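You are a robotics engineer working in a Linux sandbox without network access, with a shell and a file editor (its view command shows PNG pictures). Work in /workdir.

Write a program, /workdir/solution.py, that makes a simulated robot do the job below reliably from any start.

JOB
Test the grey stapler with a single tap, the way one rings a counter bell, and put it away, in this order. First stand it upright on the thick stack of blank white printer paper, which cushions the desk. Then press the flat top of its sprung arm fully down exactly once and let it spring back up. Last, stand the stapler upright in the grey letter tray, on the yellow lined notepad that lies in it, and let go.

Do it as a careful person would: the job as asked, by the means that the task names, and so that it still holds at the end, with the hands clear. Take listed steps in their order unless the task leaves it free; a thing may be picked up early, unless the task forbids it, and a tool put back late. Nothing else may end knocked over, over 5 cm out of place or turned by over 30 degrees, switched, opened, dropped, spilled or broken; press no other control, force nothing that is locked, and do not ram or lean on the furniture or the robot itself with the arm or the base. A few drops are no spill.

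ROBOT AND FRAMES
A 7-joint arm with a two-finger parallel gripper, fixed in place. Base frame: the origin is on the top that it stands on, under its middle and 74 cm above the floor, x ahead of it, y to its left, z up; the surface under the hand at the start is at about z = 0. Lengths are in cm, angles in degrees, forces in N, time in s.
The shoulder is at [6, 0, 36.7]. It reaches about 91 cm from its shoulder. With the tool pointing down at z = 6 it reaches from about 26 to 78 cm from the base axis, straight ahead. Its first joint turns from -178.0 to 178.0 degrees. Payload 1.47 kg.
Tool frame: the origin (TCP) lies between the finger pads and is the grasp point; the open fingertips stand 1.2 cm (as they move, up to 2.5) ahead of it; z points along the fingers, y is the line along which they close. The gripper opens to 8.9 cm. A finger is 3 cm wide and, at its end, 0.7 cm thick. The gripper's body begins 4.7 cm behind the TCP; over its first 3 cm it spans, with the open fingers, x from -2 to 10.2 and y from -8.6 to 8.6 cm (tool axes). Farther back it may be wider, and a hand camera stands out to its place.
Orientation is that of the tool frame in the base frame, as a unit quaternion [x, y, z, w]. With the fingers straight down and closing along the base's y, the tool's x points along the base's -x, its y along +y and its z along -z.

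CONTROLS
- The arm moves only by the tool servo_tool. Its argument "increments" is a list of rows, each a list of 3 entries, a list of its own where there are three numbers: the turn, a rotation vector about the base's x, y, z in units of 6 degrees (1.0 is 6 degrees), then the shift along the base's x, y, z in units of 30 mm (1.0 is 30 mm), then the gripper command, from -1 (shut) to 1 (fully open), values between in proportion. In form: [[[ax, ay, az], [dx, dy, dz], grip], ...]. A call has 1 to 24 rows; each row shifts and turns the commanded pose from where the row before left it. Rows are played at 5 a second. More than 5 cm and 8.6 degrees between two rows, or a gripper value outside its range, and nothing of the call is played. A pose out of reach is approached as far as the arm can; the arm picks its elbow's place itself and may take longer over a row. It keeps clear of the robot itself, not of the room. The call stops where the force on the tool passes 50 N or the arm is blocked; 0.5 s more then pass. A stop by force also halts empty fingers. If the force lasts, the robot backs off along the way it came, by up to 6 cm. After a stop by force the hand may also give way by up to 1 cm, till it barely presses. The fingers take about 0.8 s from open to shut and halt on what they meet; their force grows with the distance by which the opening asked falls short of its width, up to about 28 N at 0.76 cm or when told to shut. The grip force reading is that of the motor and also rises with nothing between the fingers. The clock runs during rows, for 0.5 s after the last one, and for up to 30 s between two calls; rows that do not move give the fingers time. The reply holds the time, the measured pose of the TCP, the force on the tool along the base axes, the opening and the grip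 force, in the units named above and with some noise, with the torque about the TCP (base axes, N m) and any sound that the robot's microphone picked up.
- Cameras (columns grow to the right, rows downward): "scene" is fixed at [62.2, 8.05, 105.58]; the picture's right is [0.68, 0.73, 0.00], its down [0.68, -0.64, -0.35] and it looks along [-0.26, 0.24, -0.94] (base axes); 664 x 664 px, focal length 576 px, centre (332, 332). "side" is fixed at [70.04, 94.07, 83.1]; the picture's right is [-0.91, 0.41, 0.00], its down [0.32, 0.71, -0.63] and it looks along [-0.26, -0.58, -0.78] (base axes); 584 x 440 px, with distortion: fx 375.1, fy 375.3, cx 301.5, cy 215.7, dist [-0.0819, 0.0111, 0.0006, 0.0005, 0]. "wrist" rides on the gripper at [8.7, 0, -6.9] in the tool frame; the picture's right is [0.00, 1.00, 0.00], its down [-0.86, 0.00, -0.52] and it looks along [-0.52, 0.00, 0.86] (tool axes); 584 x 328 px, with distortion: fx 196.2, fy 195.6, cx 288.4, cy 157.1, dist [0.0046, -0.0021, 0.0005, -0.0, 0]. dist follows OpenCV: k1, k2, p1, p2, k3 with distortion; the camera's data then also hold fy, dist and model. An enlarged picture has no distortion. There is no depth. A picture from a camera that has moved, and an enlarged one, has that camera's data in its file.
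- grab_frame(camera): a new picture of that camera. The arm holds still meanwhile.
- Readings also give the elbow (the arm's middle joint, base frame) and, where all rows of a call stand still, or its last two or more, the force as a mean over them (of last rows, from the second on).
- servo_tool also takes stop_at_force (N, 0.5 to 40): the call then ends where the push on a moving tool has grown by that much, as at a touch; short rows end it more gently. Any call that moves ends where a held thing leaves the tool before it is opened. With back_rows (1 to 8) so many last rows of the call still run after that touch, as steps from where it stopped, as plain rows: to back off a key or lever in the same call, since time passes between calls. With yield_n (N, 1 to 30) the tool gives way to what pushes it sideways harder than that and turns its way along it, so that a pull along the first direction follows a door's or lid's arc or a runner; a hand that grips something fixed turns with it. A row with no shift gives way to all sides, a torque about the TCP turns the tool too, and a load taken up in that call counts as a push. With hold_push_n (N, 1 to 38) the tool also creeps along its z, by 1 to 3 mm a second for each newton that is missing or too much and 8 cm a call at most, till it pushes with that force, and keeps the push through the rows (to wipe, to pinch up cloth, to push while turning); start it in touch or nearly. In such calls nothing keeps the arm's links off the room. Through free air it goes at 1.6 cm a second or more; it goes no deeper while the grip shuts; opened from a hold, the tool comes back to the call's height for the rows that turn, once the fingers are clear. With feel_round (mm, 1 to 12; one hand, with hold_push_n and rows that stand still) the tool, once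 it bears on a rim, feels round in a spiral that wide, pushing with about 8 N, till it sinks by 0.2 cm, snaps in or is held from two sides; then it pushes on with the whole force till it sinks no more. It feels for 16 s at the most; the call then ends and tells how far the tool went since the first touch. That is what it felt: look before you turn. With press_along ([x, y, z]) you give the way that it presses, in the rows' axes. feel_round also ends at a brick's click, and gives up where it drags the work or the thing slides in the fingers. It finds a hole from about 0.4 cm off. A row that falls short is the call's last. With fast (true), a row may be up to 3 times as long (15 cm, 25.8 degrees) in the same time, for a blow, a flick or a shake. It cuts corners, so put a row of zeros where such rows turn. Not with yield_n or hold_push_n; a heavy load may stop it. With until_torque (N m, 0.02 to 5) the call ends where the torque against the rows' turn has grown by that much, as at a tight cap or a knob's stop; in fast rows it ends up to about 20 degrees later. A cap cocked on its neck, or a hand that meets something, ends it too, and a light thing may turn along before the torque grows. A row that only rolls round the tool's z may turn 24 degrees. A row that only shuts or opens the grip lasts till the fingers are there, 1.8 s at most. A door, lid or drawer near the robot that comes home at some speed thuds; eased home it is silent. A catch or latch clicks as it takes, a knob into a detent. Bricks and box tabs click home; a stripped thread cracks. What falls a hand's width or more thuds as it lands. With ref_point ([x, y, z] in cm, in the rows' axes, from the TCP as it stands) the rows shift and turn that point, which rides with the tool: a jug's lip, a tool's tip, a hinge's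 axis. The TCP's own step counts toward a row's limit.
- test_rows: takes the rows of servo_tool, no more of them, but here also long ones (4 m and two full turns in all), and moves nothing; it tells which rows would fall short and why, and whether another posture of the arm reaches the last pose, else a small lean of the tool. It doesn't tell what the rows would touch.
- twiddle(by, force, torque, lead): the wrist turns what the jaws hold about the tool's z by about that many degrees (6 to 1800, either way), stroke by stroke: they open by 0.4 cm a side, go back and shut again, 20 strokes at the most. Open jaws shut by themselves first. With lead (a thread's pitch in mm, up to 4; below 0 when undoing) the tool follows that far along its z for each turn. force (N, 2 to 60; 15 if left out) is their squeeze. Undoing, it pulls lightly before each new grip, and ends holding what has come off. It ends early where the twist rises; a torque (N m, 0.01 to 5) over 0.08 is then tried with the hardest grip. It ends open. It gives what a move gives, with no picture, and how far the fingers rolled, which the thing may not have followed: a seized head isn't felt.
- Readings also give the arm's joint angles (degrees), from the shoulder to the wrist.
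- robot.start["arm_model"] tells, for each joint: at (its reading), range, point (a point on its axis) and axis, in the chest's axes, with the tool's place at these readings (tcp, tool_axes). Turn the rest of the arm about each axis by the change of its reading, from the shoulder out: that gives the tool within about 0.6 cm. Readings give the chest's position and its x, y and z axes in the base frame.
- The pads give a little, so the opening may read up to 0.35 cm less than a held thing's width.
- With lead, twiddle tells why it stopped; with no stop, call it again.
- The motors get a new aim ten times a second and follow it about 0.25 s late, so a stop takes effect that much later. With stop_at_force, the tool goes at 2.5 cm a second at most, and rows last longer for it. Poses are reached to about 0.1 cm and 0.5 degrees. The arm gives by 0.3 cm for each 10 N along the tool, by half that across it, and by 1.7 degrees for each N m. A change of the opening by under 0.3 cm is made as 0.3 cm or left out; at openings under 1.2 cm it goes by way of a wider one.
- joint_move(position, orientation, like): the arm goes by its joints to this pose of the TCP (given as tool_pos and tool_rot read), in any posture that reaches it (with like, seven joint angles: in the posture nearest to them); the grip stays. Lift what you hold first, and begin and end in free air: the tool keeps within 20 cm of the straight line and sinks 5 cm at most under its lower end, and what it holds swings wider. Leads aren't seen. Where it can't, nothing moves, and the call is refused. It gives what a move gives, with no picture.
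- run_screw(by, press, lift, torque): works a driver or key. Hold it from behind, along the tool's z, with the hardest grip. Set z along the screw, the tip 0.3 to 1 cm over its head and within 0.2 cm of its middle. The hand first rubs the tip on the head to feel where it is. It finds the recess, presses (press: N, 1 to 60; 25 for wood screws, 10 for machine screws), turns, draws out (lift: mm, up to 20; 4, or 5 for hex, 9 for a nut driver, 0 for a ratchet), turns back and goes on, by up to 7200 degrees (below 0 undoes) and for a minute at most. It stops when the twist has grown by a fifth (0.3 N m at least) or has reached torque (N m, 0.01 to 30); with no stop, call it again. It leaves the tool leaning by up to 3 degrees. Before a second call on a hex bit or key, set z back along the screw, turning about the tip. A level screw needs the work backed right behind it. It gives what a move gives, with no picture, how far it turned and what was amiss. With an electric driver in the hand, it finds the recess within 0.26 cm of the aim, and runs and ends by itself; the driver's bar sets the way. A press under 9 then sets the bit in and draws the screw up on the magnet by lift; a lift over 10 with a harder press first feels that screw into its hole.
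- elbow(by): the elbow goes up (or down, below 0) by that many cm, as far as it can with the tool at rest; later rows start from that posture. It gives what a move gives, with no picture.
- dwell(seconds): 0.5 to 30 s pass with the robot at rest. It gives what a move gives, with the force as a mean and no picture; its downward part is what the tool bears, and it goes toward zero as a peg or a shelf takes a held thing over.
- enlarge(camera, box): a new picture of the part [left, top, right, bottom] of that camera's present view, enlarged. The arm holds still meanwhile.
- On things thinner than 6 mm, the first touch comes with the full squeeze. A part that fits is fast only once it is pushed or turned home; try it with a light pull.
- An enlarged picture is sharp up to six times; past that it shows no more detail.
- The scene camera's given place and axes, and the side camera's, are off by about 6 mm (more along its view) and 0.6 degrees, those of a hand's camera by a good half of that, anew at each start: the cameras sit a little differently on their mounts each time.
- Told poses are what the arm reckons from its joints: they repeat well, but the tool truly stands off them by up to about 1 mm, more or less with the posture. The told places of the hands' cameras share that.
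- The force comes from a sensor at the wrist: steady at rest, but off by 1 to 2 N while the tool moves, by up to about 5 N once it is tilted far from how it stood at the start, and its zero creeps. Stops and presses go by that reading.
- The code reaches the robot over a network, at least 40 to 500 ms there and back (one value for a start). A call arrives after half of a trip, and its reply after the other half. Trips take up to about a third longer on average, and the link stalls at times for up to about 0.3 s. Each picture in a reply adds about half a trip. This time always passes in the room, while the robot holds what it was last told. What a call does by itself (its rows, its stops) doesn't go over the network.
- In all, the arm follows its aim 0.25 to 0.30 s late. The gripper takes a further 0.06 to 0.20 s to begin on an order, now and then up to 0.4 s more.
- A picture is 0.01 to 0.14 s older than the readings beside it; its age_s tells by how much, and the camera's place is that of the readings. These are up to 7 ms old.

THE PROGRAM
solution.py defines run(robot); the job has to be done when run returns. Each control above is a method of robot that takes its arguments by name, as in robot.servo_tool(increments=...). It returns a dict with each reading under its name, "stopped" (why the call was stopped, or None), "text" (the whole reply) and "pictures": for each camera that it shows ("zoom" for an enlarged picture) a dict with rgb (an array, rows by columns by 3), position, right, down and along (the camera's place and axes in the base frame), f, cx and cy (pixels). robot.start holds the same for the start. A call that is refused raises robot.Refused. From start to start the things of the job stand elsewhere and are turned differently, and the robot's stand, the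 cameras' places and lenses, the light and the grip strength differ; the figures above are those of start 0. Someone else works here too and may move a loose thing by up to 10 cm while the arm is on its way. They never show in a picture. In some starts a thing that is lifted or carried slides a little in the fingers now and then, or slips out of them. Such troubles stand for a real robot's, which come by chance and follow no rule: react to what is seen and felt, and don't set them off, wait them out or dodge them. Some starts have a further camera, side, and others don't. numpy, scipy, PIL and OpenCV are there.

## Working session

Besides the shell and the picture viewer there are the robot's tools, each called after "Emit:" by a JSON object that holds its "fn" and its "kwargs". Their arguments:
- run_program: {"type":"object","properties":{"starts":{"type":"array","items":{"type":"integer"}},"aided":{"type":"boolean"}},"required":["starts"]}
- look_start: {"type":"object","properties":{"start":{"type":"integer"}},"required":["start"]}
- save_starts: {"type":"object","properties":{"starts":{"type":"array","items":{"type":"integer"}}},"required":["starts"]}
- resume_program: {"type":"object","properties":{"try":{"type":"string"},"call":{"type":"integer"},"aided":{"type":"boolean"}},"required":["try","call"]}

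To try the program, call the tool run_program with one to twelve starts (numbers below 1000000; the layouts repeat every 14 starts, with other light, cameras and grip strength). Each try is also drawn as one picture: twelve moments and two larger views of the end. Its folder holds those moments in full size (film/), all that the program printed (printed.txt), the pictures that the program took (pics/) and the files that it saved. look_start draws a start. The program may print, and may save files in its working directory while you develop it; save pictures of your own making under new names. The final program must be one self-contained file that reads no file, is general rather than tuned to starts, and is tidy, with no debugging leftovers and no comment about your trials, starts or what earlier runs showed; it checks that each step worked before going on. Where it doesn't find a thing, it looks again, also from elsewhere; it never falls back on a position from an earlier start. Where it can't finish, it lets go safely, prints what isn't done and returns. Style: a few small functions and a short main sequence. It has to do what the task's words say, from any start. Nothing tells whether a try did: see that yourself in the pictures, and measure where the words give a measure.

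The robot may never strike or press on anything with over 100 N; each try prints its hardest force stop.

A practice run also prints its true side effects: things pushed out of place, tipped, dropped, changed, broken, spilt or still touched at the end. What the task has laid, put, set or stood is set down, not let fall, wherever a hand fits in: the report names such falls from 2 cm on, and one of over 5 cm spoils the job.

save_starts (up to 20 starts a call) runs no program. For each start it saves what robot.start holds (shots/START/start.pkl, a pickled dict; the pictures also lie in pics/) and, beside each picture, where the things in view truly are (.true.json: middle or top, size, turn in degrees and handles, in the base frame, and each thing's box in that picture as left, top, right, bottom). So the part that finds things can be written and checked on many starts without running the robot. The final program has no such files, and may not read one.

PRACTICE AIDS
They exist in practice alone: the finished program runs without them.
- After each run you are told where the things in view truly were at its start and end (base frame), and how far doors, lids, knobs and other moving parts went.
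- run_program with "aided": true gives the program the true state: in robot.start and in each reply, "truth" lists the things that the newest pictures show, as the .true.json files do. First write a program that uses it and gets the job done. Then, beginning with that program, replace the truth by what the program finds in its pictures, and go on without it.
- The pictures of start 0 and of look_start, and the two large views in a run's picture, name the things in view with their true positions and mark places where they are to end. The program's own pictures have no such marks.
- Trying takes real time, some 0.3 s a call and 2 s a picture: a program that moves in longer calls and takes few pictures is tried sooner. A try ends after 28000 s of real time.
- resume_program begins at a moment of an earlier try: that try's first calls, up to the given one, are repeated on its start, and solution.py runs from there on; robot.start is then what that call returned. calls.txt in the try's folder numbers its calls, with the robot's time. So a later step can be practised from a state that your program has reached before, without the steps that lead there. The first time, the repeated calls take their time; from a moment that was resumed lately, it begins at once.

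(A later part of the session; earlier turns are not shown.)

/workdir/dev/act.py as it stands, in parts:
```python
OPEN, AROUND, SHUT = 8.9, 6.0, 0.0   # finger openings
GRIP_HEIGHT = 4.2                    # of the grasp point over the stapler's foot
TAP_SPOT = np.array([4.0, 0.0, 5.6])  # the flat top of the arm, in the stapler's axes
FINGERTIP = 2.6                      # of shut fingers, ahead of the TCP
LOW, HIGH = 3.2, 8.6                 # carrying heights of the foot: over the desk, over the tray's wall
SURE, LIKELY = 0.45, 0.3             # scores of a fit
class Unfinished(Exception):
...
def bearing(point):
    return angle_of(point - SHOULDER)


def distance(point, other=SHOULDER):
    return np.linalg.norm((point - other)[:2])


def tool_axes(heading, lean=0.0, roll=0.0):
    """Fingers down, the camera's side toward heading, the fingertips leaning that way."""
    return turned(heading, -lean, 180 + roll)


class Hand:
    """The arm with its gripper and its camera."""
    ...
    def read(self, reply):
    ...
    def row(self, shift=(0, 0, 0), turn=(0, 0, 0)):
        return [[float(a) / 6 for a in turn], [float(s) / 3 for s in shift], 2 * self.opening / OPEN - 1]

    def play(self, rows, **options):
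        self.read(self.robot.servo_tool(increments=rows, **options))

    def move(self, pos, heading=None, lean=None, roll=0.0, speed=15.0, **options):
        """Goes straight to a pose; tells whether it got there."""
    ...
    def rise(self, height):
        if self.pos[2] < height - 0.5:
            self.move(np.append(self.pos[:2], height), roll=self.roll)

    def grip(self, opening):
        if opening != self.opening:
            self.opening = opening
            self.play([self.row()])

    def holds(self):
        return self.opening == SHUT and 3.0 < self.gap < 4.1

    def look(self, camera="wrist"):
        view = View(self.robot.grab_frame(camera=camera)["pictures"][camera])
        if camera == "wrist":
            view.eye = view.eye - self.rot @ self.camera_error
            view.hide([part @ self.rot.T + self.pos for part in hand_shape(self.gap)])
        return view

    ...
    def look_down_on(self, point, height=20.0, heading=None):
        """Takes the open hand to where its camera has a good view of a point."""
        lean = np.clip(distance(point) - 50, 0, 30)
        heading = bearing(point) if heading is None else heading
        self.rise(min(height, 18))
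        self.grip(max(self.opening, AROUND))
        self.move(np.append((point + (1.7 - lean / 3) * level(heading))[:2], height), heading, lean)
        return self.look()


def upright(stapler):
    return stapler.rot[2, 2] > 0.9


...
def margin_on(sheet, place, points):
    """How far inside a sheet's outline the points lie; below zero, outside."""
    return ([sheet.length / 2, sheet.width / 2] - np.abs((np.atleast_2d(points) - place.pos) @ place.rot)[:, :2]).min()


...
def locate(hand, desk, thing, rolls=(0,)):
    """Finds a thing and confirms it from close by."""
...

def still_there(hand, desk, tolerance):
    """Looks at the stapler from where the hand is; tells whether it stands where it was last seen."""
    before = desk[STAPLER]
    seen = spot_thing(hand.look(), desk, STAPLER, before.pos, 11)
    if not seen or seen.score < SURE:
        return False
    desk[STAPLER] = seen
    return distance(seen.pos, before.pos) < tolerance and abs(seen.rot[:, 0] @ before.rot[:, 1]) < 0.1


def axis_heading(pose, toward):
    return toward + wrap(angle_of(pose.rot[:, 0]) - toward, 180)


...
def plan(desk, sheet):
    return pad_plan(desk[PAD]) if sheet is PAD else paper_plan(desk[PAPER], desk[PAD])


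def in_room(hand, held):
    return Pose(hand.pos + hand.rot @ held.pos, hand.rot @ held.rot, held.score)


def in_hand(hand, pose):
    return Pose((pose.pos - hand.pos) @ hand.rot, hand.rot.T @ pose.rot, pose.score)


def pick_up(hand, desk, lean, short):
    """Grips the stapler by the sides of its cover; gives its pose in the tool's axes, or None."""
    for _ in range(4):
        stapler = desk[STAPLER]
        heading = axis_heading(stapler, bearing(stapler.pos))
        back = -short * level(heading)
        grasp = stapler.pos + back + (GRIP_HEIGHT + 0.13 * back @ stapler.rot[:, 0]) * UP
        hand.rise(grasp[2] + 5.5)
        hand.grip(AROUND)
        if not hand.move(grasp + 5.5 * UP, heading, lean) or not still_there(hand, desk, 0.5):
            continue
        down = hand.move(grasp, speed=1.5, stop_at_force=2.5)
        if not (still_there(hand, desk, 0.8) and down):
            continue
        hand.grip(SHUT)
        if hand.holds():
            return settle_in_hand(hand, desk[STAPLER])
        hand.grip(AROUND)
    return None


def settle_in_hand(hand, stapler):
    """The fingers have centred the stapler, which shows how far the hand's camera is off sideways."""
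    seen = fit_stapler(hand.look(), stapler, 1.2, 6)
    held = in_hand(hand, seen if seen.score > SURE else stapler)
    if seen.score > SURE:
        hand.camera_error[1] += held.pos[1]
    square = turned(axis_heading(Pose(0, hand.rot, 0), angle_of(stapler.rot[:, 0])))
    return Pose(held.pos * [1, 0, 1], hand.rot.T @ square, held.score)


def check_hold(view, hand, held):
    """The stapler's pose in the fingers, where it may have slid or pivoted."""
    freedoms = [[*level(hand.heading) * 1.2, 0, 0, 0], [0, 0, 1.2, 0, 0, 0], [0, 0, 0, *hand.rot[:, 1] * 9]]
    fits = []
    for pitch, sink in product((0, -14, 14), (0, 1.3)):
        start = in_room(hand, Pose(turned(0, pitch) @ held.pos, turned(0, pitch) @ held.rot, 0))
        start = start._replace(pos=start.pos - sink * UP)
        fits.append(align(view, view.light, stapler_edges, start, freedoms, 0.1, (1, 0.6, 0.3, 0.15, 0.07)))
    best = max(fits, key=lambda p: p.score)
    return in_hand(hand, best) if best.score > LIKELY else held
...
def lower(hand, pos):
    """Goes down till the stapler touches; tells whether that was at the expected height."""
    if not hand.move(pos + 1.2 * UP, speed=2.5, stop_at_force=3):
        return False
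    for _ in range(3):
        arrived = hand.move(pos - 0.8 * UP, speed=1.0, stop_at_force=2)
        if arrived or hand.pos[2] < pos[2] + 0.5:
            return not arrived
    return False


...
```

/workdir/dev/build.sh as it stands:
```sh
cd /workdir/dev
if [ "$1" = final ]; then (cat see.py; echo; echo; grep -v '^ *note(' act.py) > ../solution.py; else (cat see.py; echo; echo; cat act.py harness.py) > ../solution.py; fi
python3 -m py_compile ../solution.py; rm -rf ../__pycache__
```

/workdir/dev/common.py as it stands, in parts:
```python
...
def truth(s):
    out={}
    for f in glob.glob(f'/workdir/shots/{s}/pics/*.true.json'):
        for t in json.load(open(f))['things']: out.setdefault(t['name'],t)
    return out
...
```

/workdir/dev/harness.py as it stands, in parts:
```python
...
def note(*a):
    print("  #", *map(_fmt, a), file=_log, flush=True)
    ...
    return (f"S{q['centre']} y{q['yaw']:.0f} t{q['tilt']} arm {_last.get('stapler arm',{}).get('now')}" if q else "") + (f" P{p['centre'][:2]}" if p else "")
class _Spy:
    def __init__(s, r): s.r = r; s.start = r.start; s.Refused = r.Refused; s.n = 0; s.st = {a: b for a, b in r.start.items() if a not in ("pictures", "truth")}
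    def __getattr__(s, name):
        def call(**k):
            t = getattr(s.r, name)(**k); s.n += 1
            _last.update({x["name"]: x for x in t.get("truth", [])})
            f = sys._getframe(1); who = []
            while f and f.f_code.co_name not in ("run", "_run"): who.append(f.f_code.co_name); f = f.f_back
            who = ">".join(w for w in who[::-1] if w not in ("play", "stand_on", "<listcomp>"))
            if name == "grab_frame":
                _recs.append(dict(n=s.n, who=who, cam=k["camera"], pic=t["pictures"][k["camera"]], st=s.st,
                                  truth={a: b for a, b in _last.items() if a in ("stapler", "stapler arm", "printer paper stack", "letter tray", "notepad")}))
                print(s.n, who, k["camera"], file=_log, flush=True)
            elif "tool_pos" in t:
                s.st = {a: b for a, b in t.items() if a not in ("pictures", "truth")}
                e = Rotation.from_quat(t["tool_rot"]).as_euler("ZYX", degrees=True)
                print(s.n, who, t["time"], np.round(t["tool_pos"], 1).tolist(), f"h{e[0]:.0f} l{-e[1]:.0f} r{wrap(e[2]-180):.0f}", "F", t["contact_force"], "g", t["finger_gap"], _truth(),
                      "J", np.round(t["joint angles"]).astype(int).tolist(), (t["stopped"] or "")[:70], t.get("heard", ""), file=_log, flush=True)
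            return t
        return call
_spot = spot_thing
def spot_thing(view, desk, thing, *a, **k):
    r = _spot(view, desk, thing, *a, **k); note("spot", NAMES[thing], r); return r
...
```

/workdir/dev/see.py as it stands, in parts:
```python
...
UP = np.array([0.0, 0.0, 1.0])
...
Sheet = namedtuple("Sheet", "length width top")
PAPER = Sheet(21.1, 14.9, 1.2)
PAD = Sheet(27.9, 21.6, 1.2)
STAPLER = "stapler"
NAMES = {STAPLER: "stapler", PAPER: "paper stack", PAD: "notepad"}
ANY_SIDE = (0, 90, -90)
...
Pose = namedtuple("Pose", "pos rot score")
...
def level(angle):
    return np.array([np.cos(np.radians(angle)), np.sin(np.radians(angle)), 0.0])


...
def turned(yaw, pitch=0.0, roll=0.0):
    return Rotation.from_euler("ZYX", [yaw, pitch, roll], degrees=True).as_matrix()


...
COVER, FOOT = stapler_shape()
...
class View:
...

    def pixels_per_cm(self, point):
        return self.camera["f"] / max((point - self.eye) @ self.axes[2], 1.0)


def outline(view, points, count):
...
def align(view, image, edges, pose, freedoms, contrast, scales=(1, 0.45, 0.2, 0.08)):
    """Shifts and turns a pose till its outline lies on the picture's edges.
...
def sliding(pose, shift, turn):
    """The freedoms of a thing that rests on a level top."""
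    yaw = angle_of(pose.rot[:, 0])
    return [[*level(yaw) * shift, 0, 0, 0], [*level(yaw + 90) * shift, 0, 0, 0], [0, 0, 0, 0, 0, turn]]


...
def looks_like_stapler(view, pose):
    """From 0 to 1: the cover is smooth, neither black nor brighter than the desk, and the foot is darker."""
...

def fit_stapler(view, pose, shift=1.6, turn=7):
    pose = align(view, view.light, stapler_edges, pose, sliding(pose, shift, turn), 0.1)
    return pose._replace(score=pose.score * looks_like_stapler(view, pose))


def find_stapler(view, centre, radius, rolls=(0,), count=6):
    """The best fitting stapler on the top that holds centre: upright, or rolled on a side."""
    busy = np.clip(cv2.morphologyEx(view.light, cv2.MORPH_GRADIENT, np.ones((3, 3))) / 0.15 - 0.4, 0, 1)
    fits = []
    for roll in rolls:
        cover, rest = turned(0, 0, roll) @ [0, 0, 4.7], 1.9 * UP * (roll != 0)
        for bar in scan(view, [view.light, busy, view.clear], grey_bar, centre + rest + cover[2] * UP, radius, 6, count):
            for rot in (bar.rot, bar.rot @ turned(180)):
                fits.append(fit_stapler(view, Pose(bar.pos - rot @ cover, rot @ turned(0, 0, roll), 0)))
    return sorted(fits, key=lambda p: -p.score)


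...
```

View /tmp/m.png

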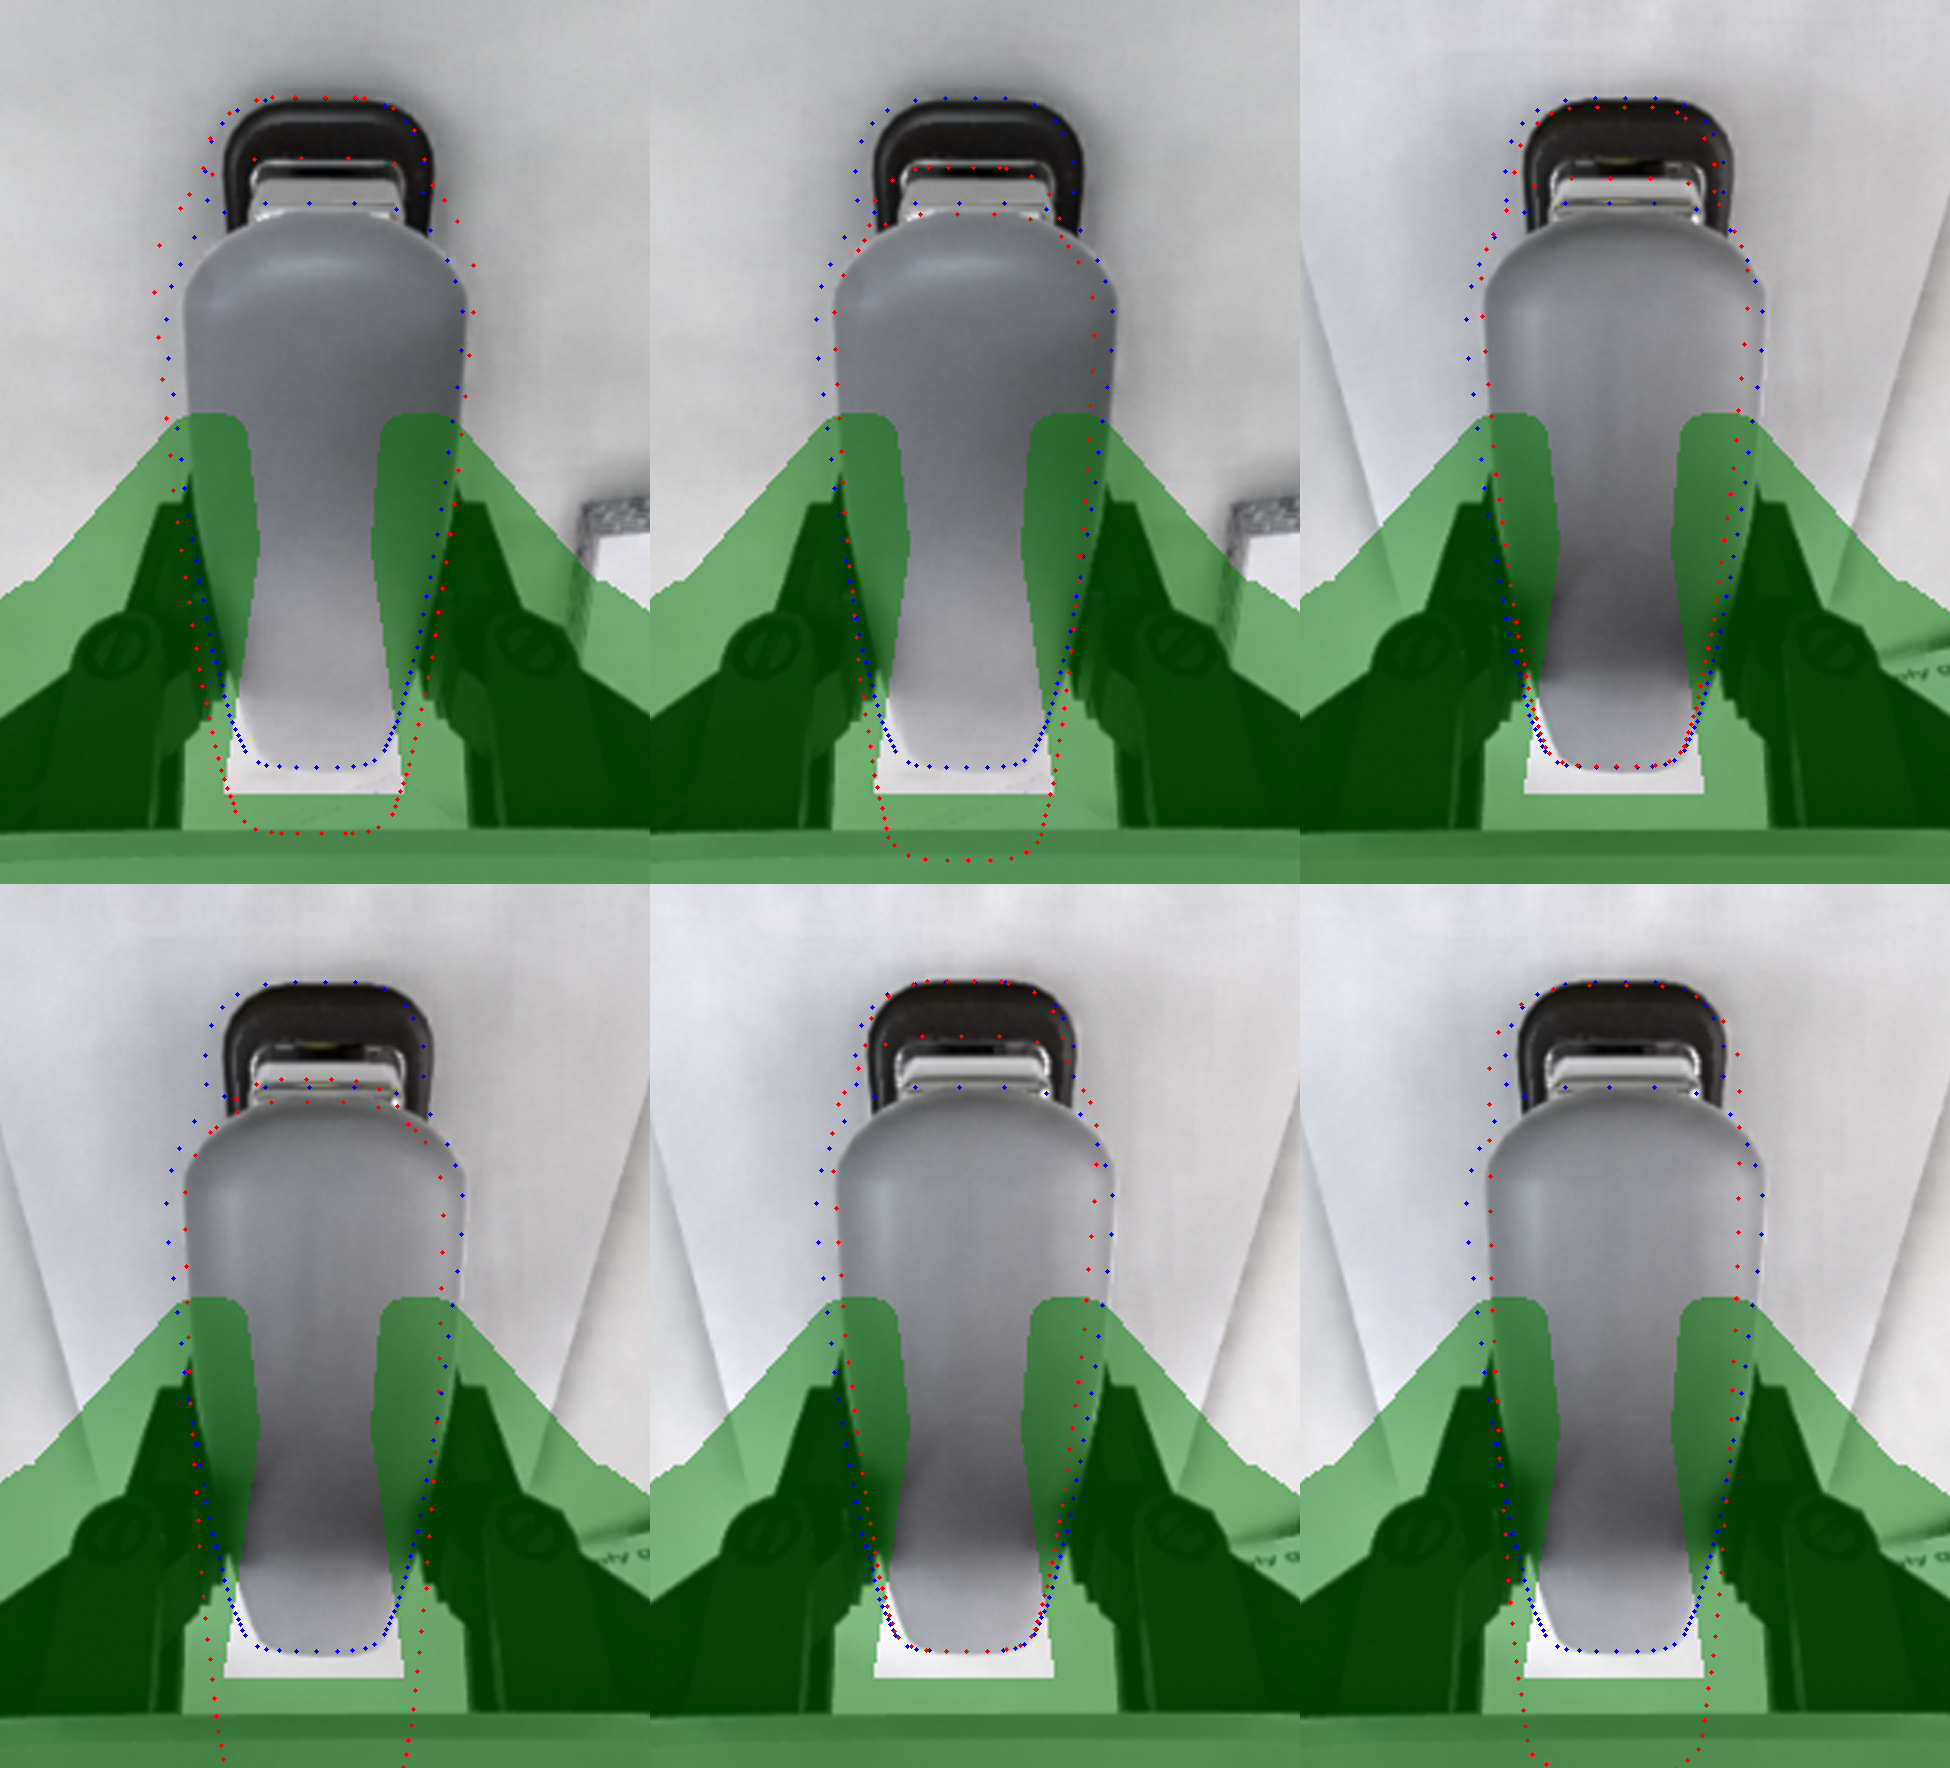

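```bash
cd /workdir/dev; python3 -c "
from common import *
t=truth(1)
for k in t: 
    if 'stapler' in k or 'tray' in k: print(t[k])
print(list(t))
"; grep -n -i "thud\|heard" ../runs/00[2-5]*/printed.txt | head -20; cat ../runs/005_start1/printed.txt | cut -c1-200 | head -60
```

```text
{'name': 'stapler', 'centre': [24.5, 29.6, 1.6], 'size': [15.0, 3.8, 3.2], 'yaw': -54.0, 'tilt': 0, 'foot_top_z': [0.0, 3.2], 'box': [267, -5, 344, 61]}
{'name': 'stapler arm', 'centre': [24.6, 29.5, 4.1], 'handles': [[22.2, 32.9, 5.6]], 'moves': 'turns', 'axis': [-0.81, -0.59, 0.0], 'pivot': [28.0, 24.9, 2.4], 'now': -0.0, 'shut_open': [0.0, 9.0], 'box': [266, -6, 360, 81]}
{'name': 'letter tray', 'top': [60.1, 53.0, 0.4], 'size': [24.0, 33.0], 'yaw': -135.0}
['stapler', 'printer paper stack', 'stapler arm', 'letter tray', 'function key', 'control key', 'booklet', 'left shift key', 'letter z key', 'note sheet', 'letter x key', 'letter a key', 'caps lock key', 'letter s key', 'letter d key', 'letter f key']
../runs/004_start0/printed.txt:45:press 44.6 [43.29, 41.49, 8.11] F [-2.7, 0.2, 6.2] T [0.0, -0.01, -0.01] gap 0.0 21.1 [60.6, 39.2, -13.3, 106.6, 14.1, 35.7, 68.7] None [('mean force', [-2.89, 0.17, 6.39]), ('heard', 'thud')]
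../runs/005_start1/printed.txt:17:tap 28.6 [47.44, 37.6, 12.47] err None F [-0.3, -0.1, -0.5] gap 0.0 20.5 S [44.2, 34.3, 2.8] -135.0 tilt 0 rel [-4.6  0.   9.7] arm -0.0 P [43.8, 34.0, 0.6] [ 44  33  -2 107   2  40  -4]  thud
../runs/005_start2/printed.txt:18:tap 37.1 [31.55, 16.83, 12.63] err None F [-0.4, 0.1, 0.1] gap 0.0 13.7 S [34.9, 20.1, 2.8] 44.0 tilt 0 rel [4.7 0.1 9.8] arm -0.0 P [36.9, 22.1, 0.6] [-78  11 106 161 -27  24   8]  thud
../runs/005_start7/printed.txt:16:tap 35.8 [58.36, -6.95, 12.52] err None F [-0.6, 0.1, -0.4] gap 0.0 21.1 S [53.7, -6.9, 2.8] -180.0 tilt 0 rel [-4.7 -0.   9.7] arm -0.0 P [53.7, -6.9, 0.6] [-23  29  16 115 -13  37   2]  thud
../runs/005_start8/printed.txt:16:tap 31.3 [57.76, 40.89, 12.51] err None F [-0.3, -0.3, -0.1] gap 0.0 22.6 S [54.4, 37.6, 2.8] -135.0 tilt 0 rel [-4.7 -0.   9.7] arm -0.0 P [54.4, 37.5, 0.6] [ 68  63 -49  72  48  65 -29]  thud
hover 2.4 [24.48, 29.63, 16.17] err 0.0 F [-0.4, -0.1, -0.3] gap 8.89 0.2 S [24.5, 29.6, 1.6] -54.0 tilt 0 rel [ 0.   0.  14.6] arm -0.0 P [43.8, 33.9, 0.6] [ 38  -4  20 153   3  31 -70]  
pre 3.8 [24.42, 29.57, 16.15] err None F [-0.5, 0.1, -0.1] gap 6.01 0.1 S [24.5, 29.6, 1.6] -54.0 tilt 0 rel [-0.   0.1 14.5] arm -0.0 P [43.8, 33.9, 0.6] [ 38  -4  20 153   3  31 -70]  
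near 5.0 [24.58, 29.69, 9.18] err 0.1 F [-0.1, 0.3, -0.2] gap 6.01 0.0 S [24.5, 29.6, 1.6] -54.0 tilt 0 rel [-0.  -0.1  7.6] arm -0.0 P [43.8, 33.9, 0.6] [ 38  11  17 153 -12  16 -60]  
down 7.7 [24.49, 29.61, 4.29] err 0.1 F [-0.2, 0.2, -0.1] gap 6.01 0.0 S [24.5, 29.6, 1.6] -54.0 tilt 0 rel [-0.   0.   2.7] arm -0.0 P [43.8, 33.9, 0.6] [ 45  22   8 151 -21   8 -53]  
shut 8.9 [24.49, 29.61, 4.29] err None F [0.2, 0.0, 0.5] gap 3.51 25.0 S [24.5, 29.6, 1.6] -54.0 tilt 0 rel [-0.   0.   2.7] arm 0.1 P [43.8, 33.9, 0.6] [ 45  22   8 151 -21   8 -52]  
lift 10.1 [24.44, 29.46, 7.43] err 0.2 F [-0.4, -0.2, -2.5] gap 3.51 25.0 S [24.4, 29.5, 4.7] -54.0 tilt 0 rel [ 0.  -0.   2.7] arm -0.0 P [43.8, 33.9, 0.6] [ 39  15  15 153 -16  13 -56]  
carry 11.9 [34.18, 31.77, 7.39] err 9.9 F [-0.4, 0.0, -2.5] gap 3.51 24.4 S [34.2, 31.8, 4.7] -54.0 tilt 1 rel [0.  0.  2.7] arm -0.0 P [43.8, 33.9, 0.6] [ 32  23  14 138 -16  20 -66]  
carry 13.5 [43.91, 33.95, 7.47] err 0.1 F [-0.2, 0.3, -2.6] gap 3.51 24.8 S [43.8, 34.1, 4.5] -54.0 tilt 4 rel [ 0.2 -0.   3. ] arm -0.0 P [43.8, 33.9, 0.6] [ 28  33  14 119 -16  29 -74]  
turn 15.2 [43.79, 33.99, 7.43] err 0.1 F [0.0, -0.1, -2.7] gap 3.51 24.6 S [43.8, 34.3, 4.1] -91.0 tilt 6 rel [0.3 0.  3.3] arm -0.0 P [43.8, 33.9, 0.6] [ 35  33   7 119  -8  28 -42]  
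turn 16.8 [43.8, 33.98, 7.39] err 0.1 F [-0.2, 0.1, -2.7] gap 3.51 24.8 S [44.1, 34.2, 4.0] -128.0 tilt 6 rel [0.3 0.1 3.4] arm -0.0 P [43.8, 33.9, 0.6] [ 43  32  -1 119   2  28 -12]  
turn 17.6 [43.78, 33.99, 7.33] err 0.1 F [-0.2, -0.2, -2.6] gap 3.51 25.0 S [44.1, 34.2, 4.0] -135.0 tilt 6 rel [0.4 0.1 3.3] arm -0.0 P [43.8, 33.9, 0.6] [ 45  33  -3 119   4  28  -6]  
set 19.0 [43.78, 33.95, 6.93] err 2.3 F [-0.3, 0.2, -2.5] gap 3.51 24.9 S [44.1, 34.2, 3.6] -135.0 tilt 6 rel [0.4 0.  3.3] arm -0.0 P [43.8, 33.9, 0.6] [ 45  33  -3 119   3  28  -5] stopped in row 4:
open 20.3 [43.79, 33.95, 6.94] err None F [-0.2, 0.2, -0.3] gap 5.95 0.1 S [44.2, 34.3, 2.8] -135.0 tilt 0 rel [0.5 0.  4.1] arm -0.0 P [43.8, 33.9, 0.6] [ 45  33  -3 119   3  28  -5]  
up 21.5 [43.73, 33.9, 13.01] err 0.1 F [-0.3, 0.0, -0.6] gap 5.95 0.0 S [44.2, 34.3, 2.8] -135.0 tilt 0 rel [ 0.6  0.  10.2] arm -0.0 P [43.8, 33.9, 0.6] [ 45  25  -3 120   2  35  -4]  
shut 23.1 [43.74, 33.92, 12.97] err None F [-0.2, 0.0, -0.5] gap 0.0 20.5 S [44.2, 34.3, 2.8] -135.0 tilt 0 rel [ 0.6  0.  10.2] arm -0.0 P [43.8, 33.9, 0.6] [ 45  25  -3 120   2  35  -4]  
over 24.3 [47.0, 37.09, 10.33] err 0.1 F [-0.4, -0.1, -0.6] gap 0.0 20.7 S [44.2, 34.3, 2.8] -135.0 tilt 0 rel [-3.9 -0.   7.5] arm -0.0 P [43.8, 33.9, 0.6] [ 45  35  -3 108   2  37  -4]  
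tap 28.6 [47.44, 37.6, 12.47] err None F [-0.3, -0.1, -0.5] gap 0.0 20.5 S [44.2, 34.3, 2.8] -135.0 tilt 0 rel [-4.6  0.   9.7] arm -0.0 P [43.8, 34.0, 0.6] [ 44  33  -2 107   2  40  -4]  thud
None
up 29.8 [47.52, 37.59, 16.0] err 0.1 F [-0.3, -0.1, -0.4] gap 0.0 20.5 S [44.2, 34.3, 2.8] -135.0 tilt 0 rel [-4.7  0.  13.2] arm -0.0 P [43.8, 34.0, 0.6] [ 44  29  -2 106   2  44  -4]  
hover 31.1 [43.44, 33.55, 17.48] err 0.1 F [0.4, -0.3, -0.1] gap 0.0 20.2 S [44.2, 34.3, 2.8] -135.0 tilt 0 rel [-4.   0.  14.2] arm -0.0 P [43.8, 34.0, 0.6] [ 42  12   0 139   5   9  -8]  
pre 32.7 [43.43, 33.6, 17.48] err None F [-0.2, -0.1, -0.4] gap 5.95 0.3 S [44.2, 34.3, 2.8] -135.0 tilt 0 rel [-4.   0.  14.2] arm -0.0 P [43.8, 34.0, 0.6] [ 42  12   0 139   5   9  -8]  
near 34.0 [43.5, 33.63, 10.34] err 0.1 F [-0.5, -0.3, -0.7] gap 5.95 0.2 S [44.2, 34.3, 2.8] -135.0 tilt 0 rel [-1.6  0.   7.4] arm -0.0 P [43.8, 34.0, 0.6] [ 39  24   3 138   6  -2 -10]  
down 36.6 [43.53, 33.57, 5.36] err 0.1 F [-0.1, 0.0, -0.2] gap 5.95 0.1 S [44.2, 34.3, 2.8] -135.0 tilt 0 rel [ 0.1 -0.   2.7] arm -0.0 P [43.8, 34.0, 0.6] [ 39  34   4 135   6  -9 -10]  
shut 38.4 [43.5, 33.59, 5.39] err None F [-0.4, 0.0, -0.2] gap 3.51 24.7 S [44.2, 34.2, 2.8] -135.0 tilt 0 rel [-0.   0.1  2.8] arm -0.0 P [43.8, 33.9, 0.6] [ 39  34   4 135   6  -9 -10]  
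lift 39.7 [43.5, 33.57, 9.45] err 4.1 F [-0.2, -0.2, -2.6] gap 3.51 24.7 S [44.2, 34.2, 6.9] -135.0 tilt 1 rel [0.  0.1 2.7] arm -0.0 P [43.8, 33.9, 0.6] [ 38  26   4 137   6  -4 -10]  
lift 40.9 [43.52, 33.56, 13.5] err 0.0 F [0.0, -0.2, -2.4] gap 3.51 24.3 S [44.2, 34.2, 10.9] -135.0 tilt 1 rel [-0.   0.   2.8] arm -0.0 P [43.8, 33.9, 0.6] [ 39  19   3 138   6   3  -9]  
carry 42.5 [49.63, 40.73, 13.49] err 15.1 F [-0.1, -0.2, -2.8] gap 3.51 24.4 S [50.4, 41.4, 10.9] -135.0 tilt 0 rel [0.1 0.1 2.8] arm -0.0 P [43.8, 33.9, 0.6] [ 44  31   0 117   3  12  -5]  
carry 44.1 [55.78, 47.94, 13.45] err 5.7 F [-0.4, -0.2, -2.5] gap 3.51 24.3 S [56.5, 48.6, 10.9] -135.0 tilt 0 rel [0.1 0.  2.7] arm -0.0 P [43.8, 33.9, 0.6] [46 45 -3 92  4 24 -4]  
carry 45.4 [59.41, 52.28, 13.51] err 0.0 F [-0.3, -0.4, -3.0] gap 3.51 24.9 S [60.1, 52.9, 10.9] -135.0 tilt 0 rel [-0.   0.   2.8] arm -0.0 P [43.8, 33.9, 0.6] [46 56 -3 71  4 33 -3]  
set 49.6 [59.38, 52.3, 5.41] err 0.8 F [-0.4, -0.1, -2.1] gap 3.51 24.0 S [60.1, 53.0, 2.8] -135.0 tilt 1 rel [0.  0.  2.8] arm -0.0 P [43.8, 33.9, 0.6] [46 66 -2 68  4 26 -3] stopped in row 18: the f
open 51.2 [59.4, 52.3, 5.42] err None F [-0.3, -0.5, -0.2] gap 5.95 0.2 S [60.1, 53.0, 2.8] -135.0 tilt 0 rel [0.  0.  2.8] arm -0.0 P [43.8, 33.9, 0.6] [46 66 -2 68  4 26 -3]  
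up 52.8 [56.53, 49.42, 15.47] err 0.1 F [0.3, -0.3, 0.0] gap 5.95 0.1 S [60.1, 53.0, 2.8] -135.0 tilt 0 rel [ 0.3 -0.1 13.6] arm -0.0 P [43.8, 33.9, 0.6] [46 46 -2 87  3 27 -2]  
```

```bash
cd /workdir/dev; cp act.py act_v1.py; python3 - <<'E'
s=open('see.py').read()
s=s.replace('''def fit_stapler(view, pose, shift=1.6, turn=7):
    pose = align(view, view.light, stapler_edges, pose, sliding(pose, shift, turn), 0.1)
    return pose._replace(score=pose.score * looks_like_stapler(view, pose))
''','''def fit_stapler(view, pose, freedoms=None):
    return align(view, view.light, stapler_edges, pose, freedoms or sliding(pose, 1.6, 7), 0.1)
''')
s=s.replace('''                fits.append(fit_stapler(view, Pose(bar.pos - rot @ cover, rot @ turned(0, 0, roll), 0)))
''','''                fit = fit_stapler(view, Pose(bar.pos - rot @ cover, rot @ turned(0, 0, roll), 0))
                fits.append(fit._replace(score=fit.score * looks_like_stapler(view, fit)))
''')
s=s.replace('''
    def pixels_per_cm(self, point):
        return self.camera["f"] / max((point - self.eye) @ self.axes[2], 1.0)
''','')
s=s.replace('''PAD = Sheet(27.9, 21.6, 1.2)
''','''PAD = Sheet(27.9, 21.6, 1.2)
TRAY = Sheet(36.0, 26.5, 6.6)  # around the pad, wherever in it that lies
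''')
open('see.py','w').write(s)

s=open('act.py').read()
a=s.index('def still_there'); b=s.index('def axis_heading')
s=s[:a]+'''def still_there(hand, desk, tolerance):
    """Looks at the stapler from where the hand is; tells whether it stands where it was last seen."""
    before = desk[STAPLER]
    seen = fit_stapler(hand.look(), before)
    note("still", seen)
    return (seen.score > SURE and distance(seen.pos, before.pos) < tolerance
            and abs(seen.rot[:, 0] @ before.rot[:, 1]) < 0.12)


'''+s[b:]
a=s.index('def pick_up'); 
s=s[:a]+'''def pick_up(hand, desk, lean, short):
    """Grips the stapler by the sides of its cover; gives its pose in the tool's axes, or None."""
    stapler = desk[STAPLER]
    heading = axis_heading(stapler, bearing(stapler.pos))
    back = -short * level(heading)
    grasp = stapler.pos + back + (GRIP_HEIGHT + 0.13 * back @ stapler.rot[:, 0]) * UP
    hand.grip(AROUND)
    if not (hand.move(grasp + 5.5 * UP, heading, lean) and still_there(hand, desk, 0.8)):
        return None
    if not (hand.move(grasp, speed=1.5, stop_at_force=2.5) and still_there(hand, desk, 0.9)):
        return None
    hand.grip(SHUT)
    if hand.holds():
        return settle_in_hand(hand, stapler)
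    hand.grip(AROUND)
    return None


def settle_in_hand(hand, stapler):
    """The stapler now stands centred between the fingers, which shows how far the hand's camera is off."""
    seen = fit_stapler(hand.look(), stapler, sliding(stapler, 1.0, 4) + [[0, 0, 0.7, 0, 0, 0]])
    note("settle", seen)
    if seen.score < SURE:
        return in_hand(hand, stapler)
    error = hand.rot[:, 1] * in_hand(hand, seen).pos[1] + (seen.pos - stapler.pos) * UP
    hand.camera_error = np.clip(hand.camera_error + error @ hand.rot, -0.8, 0.8)
    return in_hand(hand, seen._replace(pos=seen.pos - error))


def check_hold(view, hand, held):
    """The stapler's pose in the fingers, where it may have slid or pivoted."""
    freedoms = np.array([[*level(hand.heading), 0, 0, 0], [*UP, 0, 0, 0], [0, 0, 0, *hand.rot[:, 1] * 7]])
    same = fit_stapler(view, in_room(hand, held), list(0.1 * freedoms))
    fits = []
    for pitch, sink in product((0, -10, 10, -20, 20), (0, 1.0)):
        start = in_room(hand, Pose(turned(0, pitch) @ held.pos, turned(0, pitch) @ held.rot, 0))
        fits.append(fit_stapler(view, start._replace(pos=start.pos - sink * UP), list(freedoms)))
    best = max(fits, key=lambda p: p.score)
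    note("hold", in_hand(hand, same), in_hand(hand, best), "true", true_held(hand))
    return in_hand(hand, best) if best.score > max(SURE, same.score + 0.1) else held


def near_tray_wall(desk, foot):
    return max(margin_on(TRAY, desk[PAD], p) for p in foot) > -1.5 and margin_on(PAD, desk[PAD], foot) < 0.5


def carry(hand, desk, held, pos, heading, lean):
    """One leg of the held stapler's way to above a place: low over the desk, higher from the tray's wall on."""
    way = np.linspace([*hand.pos[:2], hand.heading, hand.lean], [*pos[:2], heading, lean], 25)
    feet = [(FOOT @ held.rot.T + held.pos) @ tool_axes(*w[2:]).T + [*w[:2], 0] for w in way]
    wall = next((k for k, foot in enumerate(feet) if near_tray_wall(desk, foot[::3])), 25)
    height, end = (HIGH, 24) if wall < 6 else (LOW, wall - 1)
    if hand.pos[2] + feet[0][:, 2].min() < height - 0.6:
        end = 0
    hand.move(np.append(way[end, :2], height - feet[end][:, 2].min()), *way[end, 2:], speed=10)


def tool_over(held, spot, heading):
    """The tool's place, heading and lean that stand the held stapler level on a spot."""
    up = held.rot[:, 2]
    lean = np.degrees(np.arctan2(up[0], -up[2]))
    return spot - tool_axes(heading, lean) @ held.pos, heading, lean


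def lower(hand, pos):
    """Goes down till the stapler touches; tells whether that was at the expected height."""
    if not hand.move(pos + 1.2 * UP, speed=2.5, stop_at_force=3):
        return False
    for _ in range(3):
        arrived = hand.move(pos - 0.8 * UP, speed=1.0, stop_at_force=2)
        if arrived or hand.pos[2] < pos[2] + 0.7:
            return not arrived
    return False


def deliver(hand, desk, sheet, held):
    """Carries the stapler to a sheet and lets go once it stands there."""
    for _ in range(14):
        carry(hand, desk, held, *tool_over(held, *plan(desk, sheet)[2:]))
        if not hand.holds():
            break
        view = hand.look()
        held = check_hold(view, hand, held)
        desk[STAPLER] = in_room(hand, held)
        pos, _, lean = tool_over(held, *plan(desk, sheet)[2:])
        if distance(pos, hand.pos) > 1.0 or abs(lean - hand.lean) > 3:
            continue
        seen = spot_thing(view, desk, sheet, desk[sheet].pos, 12)
        if not seen or seen.score < SURE:
            locate(hand, desk, sheet)
        elif distance(seen.pos, desk[sheet].pos) > 1.2:
            desk[sheet] = seen
        elif lower(hand, pos) and hand.holds():
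            desk[STAPLER] = in_room(hand, held)
            hand.grip(AROUND)
            return True
    desk[STAPLER] = in_room(hand, held)
    let_go(hand)
    return False


def let_go(hand):
    """Lowers what is held till it rests, opens the fingers and lifts the hand clear."""
    if hand.opening == SHUT and hand.gap > 0.5:
        hand.move(np.append(hand.pos[:2], 3.0), speed=2.0, stop_at_force=2.5)
    hand.grip(AROUND)
    hand.rise(18)


def stands_on(hand, desk, sheet):
    """Looks whether the stapler stands upright with its whole foot on a sheet."""
    stapler = locate(hand, desk, STAPLER, ANY_SIDE)
    place = locate(hand, desk, sheet)
    return upright(stapler) and margin_on(sheet, place, FOOT @ stapler.rot.T + stapler.pos) > -0.3


def stand_on(hand, desk, sheet):
    for _ in range(8):
        if not upright(locate(hand, desk, STAPLER, ANY_SIDE)):
            raise Unfinished("the stapler lies on its side")
        held = pick_up(hand, desk, *plan(desk, sheet)[:2])
        if held and deliver(hand, desk, sheet, held) and stands_on(hand, desk, sheet):
            return
    raise Unfinished(f"the stapler could not be stood on the {NAMES[sheet]}")


def tap(hand, desk):
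    """Presses the arm to its stop and lifts the fingers again in one stroke; tells whether they met it."""
    stapler = desk[STAPLER]
    over = stapler.pos + stapler.rot @ TAP_SPOT + (FINGERTIP + 1.0) * UP
    hand.move(over + 4 * UP, axis_heading(stapler, bearing(stapler.pos)), 0)
    hand.grip(SHUT)
    if not (hand.move(over) and still_there(hand, desk, 0.8)):
        return False
    stroke = 0.3 * stapler.rot[:, 0] - UP
    hand.play([hand.row(0.3 * stroke)] * 13 + [hand.row(-1.5 * stroke)] * 3, stop_at_force=13, back_rows=3)
    note("tap", over[2] + 4.5 - hand.pos[2], hand.reply["text"])
    return True


def run(robot):
    hand, desk = Hand(robot), {}
    try:
        locate(hand, desk, PAD)
        locate(hand, desk, PAPER)
        stand_on(hand, desk, PAPER)
        while not tap(hand, desk):
            if not stands_on(hand, desk, PAPER):
                stand_on(hand, desk, PAPER)
        stand_on(hand, desk, PAD)
    except (Unfinished, robot.Refused) as reason:
        let_go(hand)
        print("Not done:", reason)
'''
s=s.replace("        self.grip(max(self.opening, AROUND))\n","        if not self.holds():\n            self.grip(max(self.opening, AROUND))\n")
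s=s.replace("        while not tap(hand, desk):\n","        for _ in range(3):\n            if tap(hand, desk):\n                break\n")
open('act.py','w').write(s)

s=open('harness.py').read()
s=s.replace('class _Spy:','''def true_pose(T=None):
    T = T or _last; q = T.get("stapler"); a = T.get("stapler arm")
    if not q or not a: return None
    y = -np.array(a["axis"], float); y /= np.linalg.norm(y)
    d = np.array(a["handles"][0]) - a["pivot"]; d -= y * (d @ y); d /= np.linalg.norm(d)
    if np.cross(d, y)[2] < 0 and q["tilt"] < 45: y = -y
    R = np.c_[d, y, np.cross(d, y)] @ turned(0, 17.7 - a["now"])
    return Pose(np.array(q["centre"]) - 1.6 * R[:, 2], R, 0)
def true_held(hand):
    p = true_pose(); return p and in_hand(hand, p)
class _Spy:''')
s=s.replace('''cam=k["camera"],''','''cam=k["camera"], err=_hand[0].camera_error.copy(),''')
s=s.replace('_spot = spot_thing','''_hand = []
_init = Hand.__init__
def _init2(self, robot): _hand.append(self); _init(self, robot)
Hand.__init__ = _init2
_spot = spot_thing''')
open('harness.py','w').write(s)
E
sh build.sh; grep -n "def run" ../solution.py
```

```text
625:def run(robot):
693:def run(robot):
```

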